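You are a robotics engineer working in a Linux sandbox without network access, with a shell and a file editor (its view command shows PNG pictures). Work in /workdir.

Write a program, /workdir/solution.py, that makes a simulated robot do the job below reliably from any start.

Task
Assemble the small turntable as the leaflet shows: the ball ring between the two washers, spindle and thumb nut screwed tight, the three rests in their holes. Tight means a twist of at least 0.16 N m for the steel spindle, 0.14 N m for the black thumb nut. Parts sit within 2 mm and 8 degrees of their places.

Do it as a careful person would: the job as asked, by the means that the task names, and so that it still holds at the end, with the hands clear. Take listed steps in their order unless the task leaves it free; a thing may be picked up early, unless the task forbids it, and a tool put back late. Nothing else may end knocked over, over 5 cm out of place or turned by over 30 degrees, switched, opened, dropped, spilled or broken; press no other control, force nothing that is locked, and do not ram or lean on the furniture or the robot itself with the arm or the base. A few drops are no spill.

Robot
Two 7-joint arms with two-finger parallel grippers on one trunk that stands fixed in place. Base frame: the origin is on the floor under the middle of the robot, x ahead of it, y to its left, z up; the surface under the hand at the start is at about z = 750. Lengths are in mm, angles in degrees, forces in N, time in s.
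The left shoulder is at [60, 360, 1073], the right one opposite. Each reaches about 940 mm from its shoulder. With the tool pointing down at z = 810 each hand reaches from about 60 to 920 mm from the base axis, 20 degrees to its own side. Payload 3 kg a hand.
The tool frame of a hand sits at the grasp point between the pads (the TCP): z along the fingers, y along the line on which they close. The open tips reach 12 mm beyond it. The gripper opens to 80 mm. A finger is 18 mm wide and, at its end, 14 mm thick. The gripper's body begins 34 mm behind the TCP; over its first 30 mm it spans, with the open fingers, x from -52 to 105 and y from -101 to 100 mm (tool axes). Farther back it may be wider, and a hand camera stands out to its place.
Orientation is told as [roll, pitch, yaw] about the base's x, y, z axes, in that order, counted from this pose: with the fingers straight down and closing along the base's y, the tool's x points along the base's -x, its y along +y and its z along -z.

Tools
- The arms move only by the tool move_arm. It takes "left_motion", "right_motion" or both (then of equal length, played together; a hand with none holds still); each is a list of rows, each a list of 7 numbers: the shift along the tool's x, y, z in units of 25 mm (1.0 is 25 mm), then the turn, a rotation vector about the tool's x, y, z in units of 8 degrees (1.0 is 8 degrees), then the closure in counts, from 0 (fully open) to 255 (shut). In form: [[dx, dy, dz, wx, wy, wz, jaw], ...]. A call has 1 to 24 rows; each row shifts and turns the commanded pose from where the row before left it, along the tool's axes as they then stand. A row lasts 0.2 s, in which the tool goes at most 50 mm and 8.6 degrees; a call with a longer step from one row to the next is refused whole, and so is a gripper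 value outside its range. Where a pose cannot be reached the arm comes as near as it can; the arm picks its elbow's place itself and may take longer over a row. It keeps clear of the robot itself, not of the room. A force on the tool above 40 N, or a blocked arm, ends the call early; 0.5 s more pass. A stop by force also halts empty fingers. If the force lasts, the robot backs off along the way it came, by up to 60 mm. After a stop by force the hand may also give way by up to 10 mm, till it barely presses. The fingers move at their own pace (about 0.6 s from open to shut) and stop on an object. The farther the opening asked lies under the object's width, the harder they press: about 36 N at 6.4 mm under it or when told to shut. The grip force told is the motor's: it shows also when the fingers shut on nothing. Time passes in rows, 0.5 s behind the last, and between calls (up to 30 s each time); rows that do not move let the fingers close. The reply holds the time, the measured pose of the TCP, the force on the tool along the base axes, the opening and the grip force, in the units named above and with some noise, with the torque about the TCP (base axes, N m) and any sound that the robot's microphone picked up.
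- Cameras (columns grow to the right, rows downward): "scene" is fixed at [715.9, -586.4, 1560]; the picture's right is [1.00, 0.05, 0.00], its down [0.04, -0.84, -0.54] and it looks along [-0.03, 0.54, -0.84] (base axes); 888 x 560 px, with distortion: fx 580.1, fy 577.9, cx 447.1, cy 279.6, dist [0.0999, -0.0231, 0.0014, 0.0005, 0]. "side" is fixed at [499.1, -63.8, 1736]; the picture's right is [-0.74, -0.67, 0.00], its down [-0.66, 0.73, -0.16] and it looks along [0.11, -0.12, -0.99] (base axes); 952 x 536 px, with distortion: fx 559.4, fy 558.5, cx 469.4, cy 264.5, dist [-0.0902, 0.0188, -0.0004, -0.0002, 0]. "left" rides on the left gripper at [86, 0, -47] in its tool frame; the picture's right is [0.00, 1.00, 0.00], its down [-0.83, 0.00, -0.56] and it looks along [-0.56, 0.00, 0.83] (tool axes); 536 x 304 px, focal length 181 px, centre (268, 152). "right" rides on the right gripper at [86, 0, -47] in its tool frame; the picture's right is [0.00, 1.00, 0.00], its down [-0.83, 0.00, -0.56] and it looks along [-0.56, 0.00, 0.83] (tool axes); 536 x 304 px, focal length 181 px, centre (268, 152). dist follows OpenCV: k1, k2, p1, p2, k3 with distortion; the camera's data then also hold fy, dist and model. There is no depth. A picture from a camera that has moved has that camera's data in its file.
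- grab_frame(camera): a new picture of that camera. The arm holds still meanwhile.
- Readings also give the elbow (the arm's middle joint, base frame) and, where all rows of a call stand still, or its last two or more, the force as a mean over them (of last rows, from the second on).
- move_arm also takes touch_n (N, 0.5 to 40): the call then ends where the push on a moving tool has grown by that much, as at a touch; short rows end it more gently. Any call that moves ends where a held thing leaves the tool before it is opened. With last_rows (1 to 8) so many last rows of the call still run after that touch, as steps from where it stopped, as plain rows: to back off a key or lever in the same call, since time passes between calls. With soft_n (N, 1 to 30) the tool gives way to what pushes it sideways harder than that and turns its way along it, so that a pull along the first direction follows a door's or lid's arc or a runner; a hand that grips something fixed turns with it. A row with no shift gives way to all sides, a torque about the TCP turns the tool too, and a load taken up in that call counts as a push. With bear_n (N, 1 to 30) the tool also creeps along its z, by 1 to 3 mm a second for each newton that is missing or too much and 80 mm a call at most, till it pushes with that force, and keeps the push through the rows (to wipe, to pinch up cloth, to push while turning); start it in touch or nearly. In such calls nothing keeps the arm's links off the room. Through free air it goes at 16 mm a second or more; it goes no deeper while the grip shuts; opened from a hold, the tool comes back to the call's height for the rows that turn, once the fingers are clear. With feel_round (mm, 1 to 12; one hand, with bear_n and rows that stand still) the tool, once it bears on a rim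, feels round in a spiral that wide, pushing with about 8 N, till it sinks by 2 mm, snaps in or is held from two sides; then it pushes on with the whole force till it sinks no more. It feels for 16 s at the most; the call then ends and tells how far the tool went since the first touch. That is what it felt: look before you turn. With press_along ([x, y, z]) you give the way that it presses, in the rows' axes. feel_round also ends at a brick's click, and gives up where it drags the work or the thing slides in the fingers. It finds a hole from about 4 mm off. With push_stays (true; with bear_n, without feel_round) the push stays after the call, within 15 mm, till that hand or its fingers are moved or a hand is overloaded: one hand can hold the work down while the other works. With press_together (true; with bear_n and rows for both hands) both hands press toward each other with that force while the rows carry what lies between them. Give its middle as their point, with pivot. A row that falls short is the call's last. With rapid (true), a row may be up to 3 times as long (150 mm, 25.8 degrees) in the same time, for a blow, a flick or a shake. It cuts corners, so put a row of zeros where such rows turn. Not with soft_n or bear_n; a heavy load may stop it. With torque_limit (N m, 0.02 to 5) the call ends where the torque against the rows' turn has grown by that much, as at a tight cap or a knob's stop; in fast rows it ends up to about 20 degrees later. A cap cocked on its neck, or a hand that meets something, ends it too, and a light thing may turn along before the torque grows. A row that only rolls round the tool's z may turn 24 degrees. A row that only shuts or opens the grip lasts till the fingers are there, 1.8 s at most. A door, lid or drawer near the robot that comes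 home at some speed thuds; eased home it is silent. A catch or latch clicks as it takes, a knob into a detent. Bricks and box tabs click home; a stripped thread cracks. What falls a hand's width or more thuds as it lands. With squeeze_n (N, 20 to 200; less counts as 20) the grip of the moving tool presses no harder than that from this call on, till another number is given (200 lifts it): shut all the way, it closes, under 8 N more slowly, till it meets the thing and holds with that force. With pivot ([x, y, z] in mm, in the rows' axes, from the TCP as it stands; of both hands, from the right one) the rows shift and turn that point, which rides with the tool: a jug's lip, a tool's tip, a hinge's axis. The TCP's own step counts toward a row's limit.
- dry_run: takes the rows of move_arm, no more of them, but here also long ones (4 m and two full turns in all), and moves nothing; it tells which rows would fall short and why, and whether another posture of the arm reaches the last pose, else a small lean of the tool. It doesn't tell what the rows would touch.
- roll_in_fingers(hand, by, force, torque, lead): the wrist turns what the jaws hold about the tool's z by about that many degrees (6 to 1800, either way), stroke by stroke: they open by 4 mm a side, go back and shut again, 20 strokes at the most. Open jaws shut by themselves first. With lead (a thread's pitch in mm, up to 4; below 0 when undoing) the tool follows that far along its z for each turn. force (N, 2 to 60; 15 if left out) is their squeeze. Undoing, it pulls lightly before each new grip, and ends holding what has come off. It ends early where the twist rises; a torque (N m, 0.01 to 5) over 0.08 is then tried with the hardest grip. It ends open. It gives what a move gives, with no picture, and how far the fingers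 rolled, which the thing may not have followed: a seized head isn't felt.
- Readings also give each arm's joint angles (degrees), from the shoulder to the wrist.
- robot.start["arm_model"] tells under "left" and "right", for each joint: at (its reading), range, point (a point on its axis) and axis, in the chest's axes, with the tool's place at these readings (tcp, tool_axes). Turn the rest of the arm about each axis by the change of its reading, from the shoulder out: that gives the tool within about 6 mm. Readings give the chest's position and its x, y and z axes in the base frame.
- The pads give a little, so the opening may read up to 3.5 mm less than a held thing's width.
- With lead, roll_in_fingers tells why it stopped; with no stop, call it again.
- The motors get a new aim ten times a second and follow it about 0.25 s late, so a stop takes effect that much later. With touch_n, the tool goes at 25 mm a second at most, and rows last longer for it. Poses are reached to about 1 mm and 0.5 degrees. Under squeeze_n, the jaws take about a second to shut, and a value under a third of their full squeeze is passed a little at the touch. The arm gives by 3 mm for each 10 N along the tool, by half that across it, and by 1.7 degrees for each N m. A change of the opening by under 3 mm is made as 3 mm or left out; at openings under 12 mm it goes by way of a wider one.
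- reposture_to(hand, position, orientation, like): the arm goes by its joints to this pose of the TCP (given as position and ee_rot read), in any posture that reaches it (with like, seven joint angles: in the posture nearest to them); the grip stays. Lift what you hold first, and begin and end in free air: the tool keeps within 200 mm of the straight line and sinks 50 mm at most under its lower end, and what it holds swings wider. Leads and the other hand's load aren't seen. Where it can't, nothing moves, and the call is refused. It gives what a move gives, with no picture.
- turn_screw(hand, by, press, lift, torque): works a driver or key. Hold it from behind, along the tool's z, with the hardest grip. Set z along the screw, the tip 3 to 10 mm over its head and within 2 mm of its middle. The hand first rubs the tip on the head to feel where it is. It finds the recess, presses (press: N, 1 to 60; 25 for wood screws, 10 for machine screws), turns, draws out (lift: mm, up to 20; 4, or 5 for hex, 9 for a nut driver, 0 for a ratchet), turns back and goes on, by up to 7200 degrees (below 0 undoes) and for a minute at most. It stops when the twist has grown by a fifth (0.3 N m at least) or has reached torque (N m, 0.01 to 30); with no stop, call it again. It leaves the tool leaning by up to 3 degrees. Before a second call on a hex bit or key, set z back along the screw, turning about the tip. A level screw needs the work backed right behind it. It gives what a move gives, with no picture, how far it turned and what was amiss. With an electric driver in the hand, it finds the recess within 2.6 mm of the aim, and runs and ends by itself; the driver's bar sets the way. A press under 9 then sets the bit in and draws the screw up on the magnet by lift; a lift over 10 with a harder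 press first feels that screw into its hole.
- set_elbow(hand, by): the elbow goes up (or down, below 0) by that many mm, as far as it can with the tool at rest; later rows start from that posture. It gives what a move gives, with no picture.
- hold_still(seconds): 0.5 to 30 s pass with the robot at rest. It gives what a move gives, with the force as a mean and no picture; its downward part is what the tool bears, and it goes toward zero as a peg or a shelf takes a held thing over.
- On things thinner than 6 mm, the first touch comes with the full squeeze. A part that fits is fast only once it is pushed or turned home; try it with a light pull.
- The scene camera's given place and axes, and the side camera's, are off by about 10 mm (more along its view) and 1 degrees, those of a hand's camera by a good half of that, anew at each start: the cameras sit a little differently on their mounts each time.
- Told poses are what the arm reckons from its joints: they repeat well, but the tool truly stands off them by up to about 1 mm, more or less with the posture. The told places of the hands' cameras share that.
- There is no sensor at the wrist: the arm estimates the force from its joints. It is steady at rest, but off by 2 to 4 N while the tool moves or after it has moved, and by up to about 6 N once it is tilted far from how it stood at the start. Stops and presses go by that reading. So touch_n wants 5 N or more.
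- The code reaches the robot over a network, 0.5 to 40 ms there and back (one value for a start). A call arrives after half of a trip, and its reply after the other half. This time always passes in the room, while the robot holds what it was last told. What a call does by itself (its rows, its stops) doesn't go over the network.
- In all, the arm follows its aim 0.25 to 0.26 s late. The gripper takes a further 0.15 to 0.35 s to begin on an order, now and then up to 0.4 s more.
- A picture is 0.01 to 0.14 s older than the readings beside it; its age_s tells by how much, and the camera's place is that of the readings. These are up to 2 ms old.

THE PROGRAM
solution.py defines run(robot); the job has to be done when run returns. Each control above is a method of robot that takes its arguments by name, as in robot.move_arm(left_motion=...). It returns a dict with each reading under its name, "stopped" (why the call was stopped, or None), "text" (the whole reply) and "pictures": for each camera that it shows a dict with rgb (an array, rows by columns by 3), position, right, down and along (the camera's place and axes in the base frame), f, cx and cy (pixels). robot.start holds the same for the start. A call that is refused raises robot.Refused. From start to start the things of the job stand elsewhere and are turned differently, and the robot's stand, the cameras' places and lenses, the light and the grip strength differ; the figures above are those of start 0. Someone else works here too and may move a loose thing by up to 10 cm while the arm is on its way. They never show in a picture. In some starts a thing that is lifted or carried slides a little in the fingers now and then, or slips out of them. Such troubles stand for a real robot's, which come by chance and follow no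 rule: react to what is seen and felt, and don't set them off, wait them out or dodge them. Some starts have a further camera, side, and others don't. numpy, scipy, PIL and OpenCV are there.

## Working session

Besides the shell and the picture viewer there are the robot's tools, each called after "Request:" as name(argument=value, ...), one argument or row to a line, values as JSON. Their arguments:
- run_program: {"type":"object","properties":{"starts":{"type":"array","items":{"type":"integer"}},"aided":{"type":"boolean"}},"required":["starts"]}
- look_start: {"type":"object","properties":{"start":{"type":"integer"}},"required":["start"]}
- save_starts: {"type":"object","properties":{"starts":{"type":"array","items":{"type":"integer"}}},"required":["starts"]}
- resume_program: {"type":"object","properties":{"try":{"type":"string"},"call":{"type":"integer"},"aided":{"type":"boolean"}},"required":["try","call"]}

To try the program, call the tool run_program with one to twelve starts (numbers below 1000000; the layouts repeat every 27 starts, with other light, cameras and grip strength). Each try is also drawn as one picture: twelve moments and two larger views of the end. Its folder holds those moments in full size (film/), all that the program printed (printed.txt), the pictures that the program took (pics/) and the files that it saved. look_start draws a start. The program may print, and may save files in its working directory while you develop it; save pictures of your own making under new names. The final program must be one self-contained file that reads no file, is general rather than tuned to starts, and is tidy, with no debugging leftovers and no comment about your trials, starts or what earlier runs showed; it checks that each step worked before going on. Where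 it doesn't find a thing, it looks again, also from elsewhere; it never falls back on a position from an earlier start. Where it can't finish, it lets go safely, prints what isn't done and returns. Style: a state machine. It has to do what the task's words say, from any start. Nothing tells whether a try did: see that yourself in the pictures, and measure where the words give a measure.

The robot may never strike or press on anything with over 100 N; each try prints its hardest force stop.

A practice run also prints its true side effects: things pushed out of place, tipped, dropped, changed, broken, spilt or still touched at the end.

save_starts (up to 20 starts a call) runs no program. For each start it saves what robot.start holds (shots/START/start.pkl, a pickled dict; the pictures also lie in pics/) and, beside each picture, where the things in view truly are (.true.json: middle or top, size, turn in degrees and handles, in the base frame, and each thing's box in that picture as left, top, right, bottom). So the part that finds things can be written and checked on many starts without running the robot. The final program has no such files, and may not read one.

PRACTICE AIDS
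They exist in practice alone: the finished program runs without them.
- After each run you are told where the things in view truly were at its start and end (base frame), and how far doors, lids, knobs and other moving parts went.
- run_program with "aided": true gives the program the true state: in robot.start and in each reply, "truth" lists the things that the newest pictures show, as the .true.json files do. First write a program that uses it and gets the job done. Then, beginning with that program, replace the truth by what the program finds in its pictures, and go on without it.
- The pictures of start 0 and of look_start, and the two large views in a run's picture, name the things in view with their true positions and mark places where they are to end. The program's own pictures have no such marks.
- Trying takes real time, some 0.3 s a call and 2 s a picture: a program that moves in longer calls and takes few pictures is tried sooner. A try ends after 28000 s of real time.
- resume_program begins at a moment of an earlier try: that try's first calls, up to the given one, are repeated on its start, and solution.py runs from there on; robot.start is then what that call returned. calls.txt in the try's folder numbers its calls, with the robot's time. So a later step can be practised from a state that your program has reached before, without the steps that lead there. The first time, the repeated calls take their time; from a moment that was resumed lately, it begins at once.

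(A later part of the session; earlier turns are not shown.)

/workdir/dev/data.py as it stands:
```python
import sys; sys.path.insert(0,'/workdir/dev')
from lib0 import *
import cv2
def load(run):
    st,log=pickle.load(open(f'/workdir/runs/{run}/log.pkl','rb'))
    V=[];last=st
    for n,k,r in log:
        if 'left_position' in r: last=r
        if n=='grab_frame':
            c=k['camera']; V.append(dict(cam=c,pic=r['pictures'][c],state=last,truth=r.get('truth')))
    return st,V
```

```bash
cd /workdir && ls runs && cat runs/022_start6*/notes.txt | cut -c1-220 | head -150; cat dev/env.py dev/x_drop.py dev/drops.py dev/t_hunt.py
```

```text
003_start1
004_start1
005_start1
006_start1
007_start1
008_start0
008_start1
009_start1
010_start2
011_start3
012_start3
013_start3
014_start3
015_start3
016_start3
017_start1
017_start4
018_start1
019_start1
020_start1
021_start1
022_start10
022_start5
022_start6
022_start7
022_start8
022_start9
023_start8
024_start5
025_start7
026_start8
027_start10
#0 t0 0 spindle SURVEY 
    cal [565.63 -38.88 750.  ] 0.38 0.62
    cal [568.44 -42.2  750.  ] 0.48 0.58
    cal [569.93 -36.04 750.  ] 0.49 0.63
    cal [567.17 -28.82 750.  ] 0.41 0.51
    mount [ 1.74  3.7  -3.56 -0.37 -0.01  0.14] [566.78 -35.87 750.  ] 0.94
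#14 t30 0 spindle PLAN foot[567, -35, 767]t0 spindle[845, -29, 791]t0
    plan right ([841.12 -26.81 798.  ] 30.00 22) 26.82
#14 t30 0 spindle APPROACH 
    part [ 2.69 -2.33  0.  ] 0.92 0.82
#18 t44 0 spindle GRASP foot[567, -35, 767]t0 spindle[845, -29, 791]t0
    grasp -1.00 [ 0.39 -0.15 -1.  ] 19.80 33.40
    held -0.08 0.79 0.51 0.31 free [-0.07  0.34 -0.29] [ 1.06  0.02 -0.42] 0.86
#27 t56 0 spindle ALIGN 
    held -0.09 0.83 0.61 0.40 free [-0.35  0.31 -0.19] [ 1.35  0.02 -0.53] 0.92
    stack [0.07 0.13 0.  ] 0.88 0.77
#31 t61 0 spindle SEAT foot[567, -35, 767]t0 spindle[567, -35, 853]t0
    entry [0.03 0.11 2.9 ]
    seat 0.10 [-0.47 -0.29  0.1 ] (0.00 0.10 -1.60) stopped in row 3 (ri ()
#41 t74 0 spindle SCREW 
    roll [567.  -35.3 823.5] -100.50 (fingers rolled: 1030.0) ()
    roll [567.2 -35.  822.4] -101.30 (fingers rolled: 900.0) ()
    roll [565.7 -35.4 823.8] -13.50 (fingers rolled: 271.0 stopped: the twist at the wrist rose to the torque asked for) ((foot -54.00) (spindle -109.00))
    roll [567.  -36.5 825.9] -17.50 (fingers rolled: 183.0 stopped: the twist at the wrist rose to the torque asked for) ((foot -60.00) (spindle -116.00))
#55 t270 0 spindle INSPECT 
    stack [ 0.39 -1.42 -0.  ] 0.98 0.75
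    inspect [-0.34 -0.13  0.28] [-0.05 -0.05] 0.96
#58 t274 1 washer PLAN foot[568, -37, 767]t0 washer[724, -140, 776]t0 washer[748, -76, 776]t0
    plan right ([746.64 -78.13 780.  ] 30.00 0) 48.95
#58 t274 1 washer APPROACH 
    part [0.84 1.72 0.  ] 1.00 0.96
#62 t280 1 washer GRASP foot[568, -37, 767]t0 washer[724, -140, 776]t0 washer[748, -76, 776]t0
    grasp -0.10 [-0.78  0.11 -0.3 ] 38.40 32.80
    held 0.09 0.79 0.88 0.37 free [ 0.59  0.2  -0.42] [ 0.2  -0.11  0.  ] 0.82
#70 t290 1 washer ALIGN 
    held 0.12 0.78 0.92 0.39 free [ 0.68  0.13 -0.45] [ 0.07 -0.16  0.  ] 0.85
    stack [ 0.08 -0.31 -0.  ] 0.98 0.77
#73 t294 1 washer SEAT foot[568, -37, 767]t0 washer[724, -140, 776]t0 washer[567, -37, 871]t1
    entry [-0.08  0.17  3.5 ]
    seat -0.30 [ 0.22  0.17 -0.3 ] (-0.20 -1.20 2.10) stopped in row 17 (r ()
#82 t309 1 washer PRESS 
    press 0.40 24.30 [-0.41  0.76  0.4 ] None
#89 t323 1 washer INSPECT 
    stack [ 0.11  0.03 -0.  ] 1.00 0.74
    inspect [-0.37  0.13 -0.22] [-1.28 -0.37] 0.97
#93 t330 2 ring PLAN foot[568, -37, 767]t0 ring[772, -12, 777]t0
    plan right ([767.66 -13.46 780.  ] 30.00 0) 47.94
#93 t330 2 ring APPROACH 
    part [ 3.58  1.09 -0.  ] 0.88 0.84
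#97 t336 2 ring GRASP foot[568, -37, 767]t0 ring[772, -12, 777]t0
    grasp 0.00 [ 0.27 -0.33  0.3 ] 38.40 32.70
    held 0.10 0.80 0.96 0.61 free [-0.58  0.3   0.34] [0.78 0.11 0.01] 0.89
#102 t343 2 ring ALIGN 
    held -0.01 0.90 0.94 0.59 free [-0.56  0.26  0.36] [0.7  0.03 0.01] 0.96
    stack [-0.03  0.06 -0.  ] 0.95 0.77
#105 t346 2 ring SEAT foot[568, -37, 767]t0 ring[568, -36, 872]t0
    entry [0.05 0.14 2.7 ]
    seat 0.60 [-0.05  0.24  0.6 ] (-0.50 0.70 0.40) None ()
#113 t359 2 ring PRESS 
    press 1.20 23.90 [-0.29 -0.93  1.2 ] stopped in row 12 (r
#119 t371 2 ring INSPECT 
    stack [ 0.12  0.36 -0.  ] 0.95 0.73
    inspect [-0.14 -0.12  0.19] [-1.35 -0.  ] 0.88
#123 t378 3 washer PLAN foot[568, -37, 767]t0 washer[724, -140, 776]t0 washer[567, -37, 798]t0
    plan right ([ 725.63 -142.8   780.  ] 15.00 0) 41.08
#123 t378 3 washer APPROACH 
    part [-2.1   2.75 -0.  ] 0.99 0.97
#127 t385 3 washer GRASP foot[568, -37, 767]t0 washer[724, -140, 776]t0 washer[567, -37, 798]t0
    grasp 0.10 [ 0.17 -0.25  0.  ] 38.80 33.10
    held 0.20 0.82 0.88 0.39 free [-0.06  0.19  0.06] [0.37 0.28 0.  ] 0.80
#132 t391 3 washer ALIGN 
    held -1.16 0.72 0.90 0.40 free [ 0.54  0.31 -0.37] [ 0.07 -0.77  0.01] 0.88
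    stack [ 0.02 -0.05 -0.  ] 1.00 0.77
#135 t395 3 washer SEAT foot[568, -37, 767]t0 washer[568, -37, 869]t3 washer[567, -37, 798]t0
    entry [0.07 0.21 3.3 ]
    seat 16.90 [ 0.27 -0.29 16.9 ] (0.30 -0.40 2.20) stopped in row 7 (ri ()
#139 t400 3 washer PRESS 
    press 0.20 23.60 [0.36 0.16 0.2 ] None
#147 t414 3 washer INSPECT 
    stack [-0.07 -0.14 -0.  ] 0.97 0.75
    inspect [0.04 0.07 0.04] [-0.88 -0.99] 0.92
#151 t421 4 head PLAN foot[568, -37, 767]t0 head[534, 232, 761]t0
    plan right ([533.78 231.13 773.  ] 45.00 0) 17.83
#151 t421 4 head APPROACH 
    part [ 0.06  0.94 -0.  ] 0.99 0.94
#155 t427 4 head GRASP foot[568, -37, 767]t0 head[534, 232, 761]t0
    grasp 0.90 [ 0.36 -0.06  0.9 ] 40.70 33.00
    held -0.42 0.84 0.77 0.05 free [ 0.24  0.26 -0.13] [ 0.08  0.09 -0.  ] 0.97
#160 t433 4 head ALIGN 
    held -0.45 0.82 0.74 0.08 free [ 0.21  0.26 -0.13] [ 0.11  0.08 -0.  ] 0.95
    stack [-0.12 -0.06 -0.  ] 0.96 0.38
#163 t437 4 head SEAT foot[568, -37, 767]t0 head[629, -2, 940]t0
    entry [-0.03  0.15  2.6 ]
    seat 0.20 [0.07 0.25 0.2 ] (-2.70 -1.10 4.20) None ()
#170 t450 4 head INSPECT 
    stack [-0.7  -0.06 -0.  ] 0.94 0.81
    holes 14 3.00 0.60
    inspect [ 0.43  0.21 -0.62] [-0.13  0.03] 0.96
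#174 t454 5 nut PLAN foot[568, -37, 767]t0 nut[455, 25, 755]t0
    plan right ([454.94  24.62 764.93] -30.00 8) 28.67
#174 t454 5 nut APPROACH 
    part [-0.8   0.95 -0.  ] 1.00 0.92
#178 t460 5 nut GRASP foot[568, -37, 767]t0 nut[455, 25, 755]t0
    grasp 0.17 [-0.13  0.13  0.07] 26.60 32.80
    held -0.02 0.95 0.98 0.34 free [ 0.5   0.26 -0.33] [ 0.18 -0.01 -0.02] 1.00
#183 t466 5 nut ALIGN 
    held -0.05 0.97 1.00 0.39 free [ 0.49  0.23 -0.31] [ 0.14  0.06 -0.02] 1.00
    stack [ 0.25  0.09 -0.  ] 0.92 0.79
#186 t471 5 nut SEAT foot[568, -37, 767]t0 nut[567, -36, 885]t0
    entry [0.   0.21 2.8 ]
    seat -1.10 [ 0.2  -0.29 -1.1 ] (1.00 -0.20 1.50) stopped in row 3 (ri ()
#193 t480 5 nut SCREW 
    roll [567.6 -37.4 857.6] -100.30 (fingers rolled: 1030.0) ()
    roll [567.8 -37.7 855.3] -100.49 (fingers rolled: 900.0) ()
    roll [567.8 -36.8 855.9] 78.10 (fingers rolled: 235.0 stopped: the twist at the wrist rose to the torque asked for) ((foot -60.00) (nut -165.00))
    roll [567.4 -36.9 857.3] -128.60 (fingers rolled: 601.0) ()
    roll [569.5 -37.5 856. ] -17.40 (fingers rolled: 405.0 stopped: the twist at the wrist rose to the torque asked for) ((foot -60.00) (nut -166.00))
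#206 t793 5 nut INSPECT 
    stack [0.1  0.42 0.  ] 0.97 0.90
    holes 0 2.63 0.78
    inspect [ 0.11 -0.31  0.68] [0.11 0.36] 0.95
#210 t798 6 rest PLAN foot[568, -37, 767]t0 rest[821, -93, 777]t0 rest[805, -136, 777]t0 rest[788, -179, 777]t0
    plan right ([820.11 -91.49 782.  ] 30.00 8) 35.33
#210 t798 6 rest APPROACH 
    part [ 1.03 -0.76  0.  ] 0.98 0.98
#214 t804 6 rest GRASP foot[568, -37, 767]t0 rest[821, -93, 777]t0 rest[805, -136, 777]t0 rest[788, -179, 777]t0
    grasp -0.80 [ 0.06  0.14 -0.8 ] 15.20 33.10
    held -0.12 0.70 0.49 0.13 free [ 1.93  0.24 -2.34] [ 3.56  0.12 -0.39] 0.72
#220 t811 6 rest ALIGN 
    held -0.11 0.74 0.57 0.25 free [ 1.99  0.18 -2.58] [ 4.22  0.09 -0.43] 0.94
    stack [-0.01  0.39 -0.  ] 0.96 0.96
    holes 0 2.83 0.54
    hole [-0.22  0.1  -0.  ] 0.94 49.81
#224 t816 6 rest SEAT foot[568, -37, 767]t0 rest[615, -24, 874]t0 rest[805, -136, 777]t0 rest[788, -179, 777]t0
    entry [0.2  0.06 2.2 ]
    seat -0.90 [ 0.7   0.16 -0.9 ] (-1.30 1.30 5.10) None ()
#228 t822 6 rest INSPECT 
    stack [ 0.03 -0.32 -0.  ] 0.94 0.90
    holes 0 2.74 0.65
    inspect [0. 0. 0.] [0. 0.] 0.00
#232 t826 7 rest PLAN foot[568, -37, 767]t0 rest[616, -24, 830]t0 rest[805, -136, 777]t0 rest[788, -179, 777]t0
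    plan right ([ 805.9  -135.23  782.  ] 30.00 0) 27.88
#232 t826 7 rest APPROACH 
    part [-1.42 -0.22  0.  ] 1.00 0.97
#236 t832 7 rest GRASP foot[568, -37, 767]t0 rest[616, -24, 830]t0 rest[805, -136, 777]t0 rest[788, -179, 777]t0
    grasp -0.00 [-0.08  0.25 -0.3 ] 15.20 33.30
    held 0.30 0.73 0.48 0.14 free [ 1.84  0.23 -2.  ] [2.15 0.15 0.04] 0.78
#241 t838 7 rest ALIGN 
    held 0.33 0.66 0.58 0.26 free [ 1.14  0.21 -1.72] [2.54 0.12 0.05] 0.94
    stack [0.16 0.25 0.  ] 0.97 0.85
import sys,pickle,time,glob; sys.path.insert(0,'/workdir/dev')
for f in sorted(glob.glob('/workdir/src/[a-z]_*.py')): exec(compile(open(f).read(),f,'exec'))
NOTES=[]
def dev_note(*a): NOTES.append(a)
from truth import truth
from data import load
from lib0 import rot_of
np.set_printoptions(precision=2,suppress=True,linewidth=200)
def hand_view(v,mount):
    s=v['state'];h=v['cam']
    w=View(v['pic'],(np.array(s[h+'_position']),rot_of(s[h+'_ee_rot'])),mount); w.cover_fingers(s[h+'_gripper_width']); return w
def start_views(s):
    d=pickle.load(open(f'/workdir/shots/{s}/start.pkl','rb'));o={}
    for c,p in d['pictures'].items():
        if c in('left','right'):
            v=View(p,(np.array(d[c+'_position']),rot_of(d[c+'_ee_rot'])),np.zeros(6)); v.cover_fingers(80)
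        else: v=View(p)
        o[c]=v
    return o
import json
def json_view(path,mount,width):
    j=json.load(open(path.replace('.png','.json')));j['rgb']=cv2.imread(path)[...,::-1].copy()
    R=np.c_[j['right'],j['down'],j['along']]@LENS_AXES.T;R=Rotation.from_matrix(R).as_matrix()
    v=View(j,(np.array(j['position'])-R@LENS_PLACE,R),mount);v.cover_fingers(width);return v
def draw(view,items,scale=4,box=None):
    im=cv2.resize(np.clip(view.rgb,0,255).astype(np.uint8)[...,::-1],None,fx=scale,fy=scale,interpolation=cv2.INTER_CUBIC)
    m=cv2.resize(view.clear,None,fx=scale,fy=scale,interpolation=cv2.INTER_NEAREST); im[m==0]=im[m==0]*.75
    for shape,place,axis,col in items:
        for p in outline(shape,view,place,axis).pixels: cv2.circle(im,tuple(np.round((p+.5)*scale-.5).astype(int)),1,col,-1)
    if box: im=im[box[1]*scale:box[3]*scale,box[0]*scale:box[2]*scale]
    return im
def tile(ims,cols,out='/workdir/view/a.png'):
    h=max(i.shape[0] for i in ims);w=max(i.shape[1] for i in ims);W=np.zeros((h*((len(ims)+cols-1)//cols),w*cols,3),np.uint8)
    for k,i in enumerate(ims): W[k//cols*h:k//cols*h+i.shape[0],k%cols*w:k%cols*w+i.shape[1]]=i
    cv2.imwrite(out,W)
def run_log(n):
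    run=glob.glob(f'/workdir/runs/{n}*')[0];st,log=pickle.load(open(run+'/log.pkl','rb'));last=st;out={}
    for i,(name,k,r) in enumerate(log):
        if 'left_position' in r: last=r
        if name=='grab_frame': c=k['camera'];out[i]=dict(cam=c,pic=r['pictures'][c],state=last,truth=r.get('truth'))
    return st,out
def experiment(job):
    rng = np.random.default_rng(int(job.foot[0])); h = job.hand
    for k in (0, 6, 2, 1, 7, 3, 8, 5, 4):
        kind = STEPS[k].kind; grip = GRIPS[kind]
        part = job.part = next(p for p in job.loose if p.kind == kind)
        job.done = 0; opts = []
        for lean in LEANS:
            opts += [(p, c + abs(lean) / 2) for p, c in poses_round(part.place + grip.height * UP, grip.depth * UP, [(y, lean) for y in YAWS], [grip.width + PLAY] * 2, job.obstacles(), 5)]
        job.pick, _ = easiest(h, opts)
        try:
            s = job.approach()
            if s is State.SEARCH: job.loose.remove(part); continue
            job.grasp()
            start = h.pose; up = rng.uniform(30, 90); f = rng.uniform(.15, 1)
            h.move(raised(start, up if f == 0 else 80))
            p = h.pose; goal = Pose(p.place + f * at_height(job.foot - p.place, 0) + 10 * UP, p.yaw, p.lean)
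            n = 3 + int(apart(goal.place, p.place) / 35)
            rows = [[*map(float, r), 255] for r in h.rows_to(goal, np.arange(1, n + 1) / n)]
            h.jaw = 255 * (1 - (grip.width + 8) / 80)
            for r in rows[-3:]: r[6] = h.jaw
            h.command('move_arm', right_motion=rows + [[0] * 6 + [h.jaw]] * 4)
        except Dropped: dev_note('real drop')
        job.held = None; job.loose.remove(part); spot = h.place
        h.set_opening(80); h.rise_to(900)
        n0 = len(TAP.log)
        for swing, back in ((-60, 70), (20, 70), (100, 70)): job.view_from(spot, swing, back, 0, 905)
        dev_note('DATA', kind, n0, len(TAP.log), spot, dev_truth([kind]))
import re
MOUNTS={5:[-5.04,2.31,-3.29,-0.02,-0.3,-0.27],7:[-3.13,-0.94,7.09,0.62,0.11,-0.27],8:[1.04,2.29,-9.49,-0.03,-0.39,0.05],10:[-2.11,1.44,9.87,0.21,0.16,-0.09]}
def drops():
    out=[]
    for run,s in (('024',5),('025',7),('026',8),('027',10)):
        st,v=run_log(run);prev=list(truth(s).items())
        known={k:[p[:3] for p in ps] for k,ps in truth(s).items()}
        for l in open(glob.glob(f'/workdir/runs/{run}*')[0]+'/notes.txt'):
            m=re.match(r' +DATA (\w+) (\d+) (\d+) \[(.*?)\] (.*)',l)
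            if not m: continue
            kind=m[1];ks=[k for k in v if int(m[2])<=k<int(m[3])]
            ts=[(np.array(eval(a),float),int(b)) for a,b in re.findall(r'(\[.*?\])t(\d+)',m[5])]
            ts.sort(key=lambda t:-min(np.linalg.norm(t[0]-p) for p in known[kind]))
            known[kind].append(ts[0][0])
            others=[(t['name'].split()[-1],np.array(t['centre'])) for t in v[ks[-1]]['truth'] if np.linalg.norm(t['centre']-ts[0][0])>3]
            out.append(dict(s=s,kind=kind,views=[hand_view(v[k],np.array(MOUNTS[s])) for k in ks],spot=np.array(m[4].split(),float),centre=ts[0][0],tilt=ts[0][1],others=others))
    return out
def crop(view,c,items=(),r=36,scale=4):
    u,w=np.clip(view.project(c).astype(int),[r,r],[536-r,304-r]);return draw(view,items,scale,(u-r,w-r,u+r,w+r))
exec(open('/workdir/dev/env.py').read());exec(open('/workdir/dev/drops.py').read())
D=drops();sel=eval(sys.argv[1]);ims=[]
for i in sel:
    d=D[i];t=time.time();k=d['kind'];foot=at_height(truth(d['s'])['foot'][0],750)
    taken=[c for n,c in d['others'] if n not in('foot','holder','leaflet') and (n==k or k in('washer','spindle','ring'))]
    sg=hunt(k,d['views'],[(area_round(d['spot'],150),760),(area_round(foot,75),780)],taken)
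    mid=sg.place+SHAPES[k].height/2*sg.axis
    rest=[float(round(q,2)) for p,_,q in NOTES[-1][1] if apart(p,sg.place)>45][:1]
    print(i,k,'err',np.round(mid-d['centre'],1),'tilt',d['tilt'],round(tilt_of(sg.axis)),'q%.2f'%sg.quality,rest,'%.0fs'%(time.time()-t),flush=True)
```

View /workdir/start0/pics/000_scene.png

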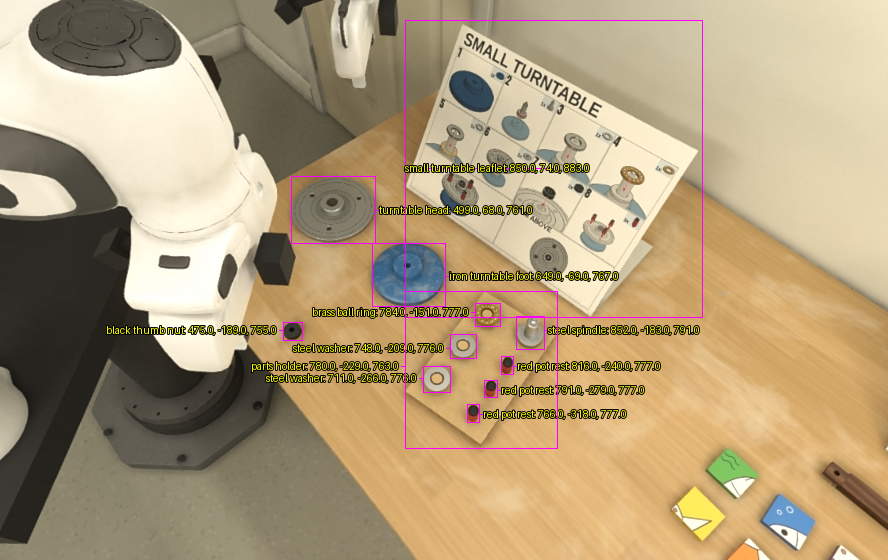

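```bash
cd /workdir && grep -h "stopped: " runs/0*/notes.txt | grep roll | sed 's/.*stopped: //' | cut -c1-90 | sed 's/) (.*//' | sort | uniq -c; grep -h "too hard" runs/0*/notes.txt | cut -c1-200 | head; grep -H "too hard" runs/0*/notes.txt | cut -d: -f1 | uniq -c; grep -h "^    grasp" runs/022*/notes.txt | awk '{print $NF}' | sort -n | uniq -c | awk '{printf "%s ", $2}'; grep -h -A12 "DROPPED" runs/02[12]*/notes.txt | cut -c1-250 | head -50
```

```text
     20 the twist at the wrist rose to the torque asked for
      5 the twist at the wrist rose to the torque asked for)
24.40 24.60 24.80 24.90 25.00 25.10 25.20 25.30 28.40 28.60 28.70 28.80 29.10 29.20 29.30 29.40 31.50 31.70 32.10 32.20 32.70 32.80 33.00 33.10 33.20 33.30 33.40 34.00 34.10 34.20 40.50 40.70 40.90 41.00 41.10 41.30 41.50     DROPPED [ 696.2 -257.2  892.1] stopped in row 4 (right hand): the held thing left the tool; the commanded pose is now the measured one ()
#242 t837 8 rest SEARCH foot[643, 34, 767]t0 rest[692, 42, 830]t0 rest[611, 72, 830]t0 rest[698, -241, 774]t90
    truth rest[692, 42, 830]t0 rest[611, 72, 830]t0 rest[698, -241, 774]t90
    search ((0.18 [ 681.2 -224.2  757. ]) (0.10 [ 687.2 -269.2  757. ]) (0.08 [ 684.2 -242.2  757. ]) (0.05 [ 702.2 -125.2  757. ]))
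#246 t843 8 rest GIVE_UP foot[643, 34, 767]t0 rest[692, 42, 830]t0 rest[611, 72, 830]t0 rest[698, -241, 774]t90
```

```bash
cd /workdir && grep -H "hard\|slip" runs/0*/notes.txt runs/0*/printed.txt 2>/dev/null | cut -c1-260 | head -20; cat dev/x_twist.py; grep -h "roll" runs/02[0-2]*/notes.txt | cut -c1-220 | head -60
```

```text
runs/007_start1/printed.txt:clock: 241.7 | right_position: [652.1, -88.9, 821.5] | right_ee_rot: [0.1, 0.5, 57.8] | right_force: [0.0, -1.1, 0.1] | right_mean force: [-0.09, -1.24, 0.18] | right_moment: [0.15, -0.09, -0.04] | right_gripper_width: 31.8 | right_
def experiment(job):
    h = job.hand; kind = job.step.kind
    def tr():
        h.look()
        return ' '.join(f"{t['name'].split()[-1]}:{t.get('yaw')} {t['centre']}" for t in (TAP.truth or []) if t['name'].split()[-1] in (kind,'foot','spindle'))
    def sweep(sgn,n,step,**o):
        for i in range(n):
            ms=[]
            for j in range(4):
                h.play([[0,0,0,0,0,sgn*step/8]]+[[0]*6]*1,**o); ms.append(h.readings[h.side+'_moment'][2])
            dev_note(sgn,i,np.array(ms),f'{np.mean(ms):.3f}',h.pose.yaw,h.place[2],h.readings[h.side+'_force'][2],tr() if h.jaw==255 else '')
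    h.set_opening(36)
    h.move(Pose(at_height(h.place,817),h.pose.yaw,0))
    v=h.look(); job.see_stack(v,count=1); h.centre_on(job.foot,.4)
    sweep(1,1,2); sweep(-1,1,2)
    h.set_opening(0)
    dev_note('shut', h.pose.yaw, h.readings[h.side+'_gripper_force'],tr())
    sweep(-1,5,1.5); sweep(1,7,1.5); dev_note('bear'); sweep(1,3,1.5,bear_n=8)
    roll [641.9  35.  821.2] -90.20 (fingers rolled: 1020.0) ()
    roll [641.9  35.7 819.2] -91.20 (fingers rolled: 900.0) ()
    roll [641.2  34.1 820.2] 17.90 (fingers rolled: 246.0 stopped: the twist at the wrist rose to the torque asked for) ((foot -46.00) (spindle -106.00))
    roll [645.9  30.4 828.1] -81.60 (fingers rolled: 1000.0) ()
    roll [642.7  33.2 830.1] -21.60 (fingers rolled: 296.0 stopped: the twist at the wrist rose to the torque asked for) ((foot -58.00) (spindle -118.00))
    roll [643.4  33.2 854.6] -85.30 (fingers rolled: 1030.0) ()
    roll [643.4  33.  852.5] -85.90 (fingers rolled: 900.0) ()
    roll [643.5  33.2 852.5] 21.70 (fingers rolled: 672.0 stopped: the twist at the wrist rose to the torque asked for) ((foot -58.00) (nut -11.00))
    roll [643.3  32.9 852.6] 86.80 (fingers rolled: 114.0 stopped: the twist at the wrist rose to the torque asked for) ((foot -59.00) (nut -12.00))
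    roll [567.4 -23.9 822.2] -100.60 (fingers rolled: 1030.0) ()
    roll [567.2 -22.6 819.7] -100.90 (fingers rolled: 900.0) ()
    roll [566.9 -22.4 819.7] 73.60 (fingers rolled: 184.0 stopped: the twist at the wrist rose to the torque asked for) ((foot 135.00) (spindle -117.00))
    roll [564.1 -23.5 822.8] 41.00 (fingers rolled: 211.0 stopped: the twist at the wrist rose to the torque asked for) ((foot 129.00) (spindle -122.00))
    roll [563.7 -23.1 854.8] -95.19 (fingers rolled: 1040.0) ()
    roll [563.5 -24.  851.7] -95.70 (fingers rolled: 900.0) ()
    roll [563.9 -23.4 851.5] 79.91 (fingers rolled: 229.0 stopped: the twist at the wrist rose to the torque asked for) ((foot 128.00) (nut 97.00))
    roll [563.8 -24.3 852.2] 72.41 (fingers rolled: 184.0 stopped: the twist at the wrist rose to the torque asked for) ((foot 128.00) (nut 100.00))
    roll [567.  -35.3 823.5] -100.50 (fingers rolled: 1030.0) ()
    roll [567.2 -35.  822.4] -101.30 (fingers rolled: 900.0) ()
    roll [565.7 -35.4 823.8] -13.50 (fingers rolled: 271.0 stopped: the twist at the wrist rose to the torque asked for) ((foot -54.00) (spindle -109.00))
    roll [567.  -36.5 825.9] -17.50 (fingers rolled: 183.0 stopped: the twist at the wrist rose to the torque asked for) ((foot -60.00) (spindle -116.00))
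    roll [567.6 -37.4 857.6] -100.30 (fingers rolled: 1030.0) ()
    roll [567.8 -37.7 855.3] -100.49 (fingers rolled: 900.0) ()
    roll [567.8 -36.8 855.9] 78.10 (fingers rolled: 235.0 stopped: the twist at the wrist rose to the torque asked for) ((foot -60.00) (nut -165.00))
    roll [567.4 -36.9 857.3] -128.60 (fingers rolled: 601.0) ()
    roll [569.5 -37.5 856. ] -17.40 (fingers rolled: 405.0 stopped: the twist at the wrist rose to the torque asked for) ((foot -60.00) (nut -166.00))
    roll [701.3 -11.  821.9] -90.70 (fingers rolled: 1020.0) ()
    roll [701.2 -11.3 818.4] -91.40 (fingers rolled: 900.0) ()
    roll [700.4 -11.4 819.3] 51.90 (fingers rolled: 210.0 stopped: the twist at the wrist rose to the torque asked for) ((foot 28.00) (spindle -93.00))
    roll [701.4  -7.3 825.6] 61.80 (fingers rolled: 457.0 stopped: the twist at the wrist rose to the torque asked for) ((foot 18.00) (spindle -102.00))
    roll [697.8 -15.1 853.8] -91.00 (fingers rolled: 1020.0) ()
    roll [697.9 -13.8 850.9] -91.40 (fingers rolled: 900.0) ()
    roll [697.9 -14.8 850.6] 77.60 (fingers rolled: 235.0 stopped: the twist at the wrist rose to the torque asked for) ((foot 18.00) (nut -54.00))
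    roll [698.  -14.6 850.6] 74.80 (fingers rolled: 1.0 stopped: the twist at the wrist rose to the torque asked for) ((foot 18.00) (nut -54.00))
    roll [686.  108.9 820.6] -70.60 (fingers rolled: 1000.0) ()
    roll [685.  108.7 817.9] -70.50 (fingers rolled: 900.0) ()
    roll [685.  107.9 817.8] 77.10 (fingers rolled: 210.0 stopped: the twist at the wrist rose to the torque asked for) ((foot 58.00) (spindle -113.00))
    roll [680.3 107.1 825.1] 56.60 (fingers rolled: 801.0) ()
    roll [677.7 102.5 828.2] 142.10 (fingers rolled: 448.0 stopped: the twist at the wrist rose to the torque asked for) ((foot 36.00) (spindle -135.00))
    roll [674.9 126.1 820.9] -65.60 (fingers rolled: 1010.0) ()
    roll [676.  126.8 817. ] -65.80 (fingers rolled: 900.0) ()
    roll [674.3 125.2 816.9] 81.60 (fingers rolled: 209.0 stopped: the twist at the wrist rose to the torque asked for) ((foot -146.00) (spindle -87.00))
    roll [671.3 118.  825. ] -7.50 (fingers rolled: 642.0 stopped: the twist at the wrist rose to the torque asked for) ((foot -164.00) (spindle -105.00))
```

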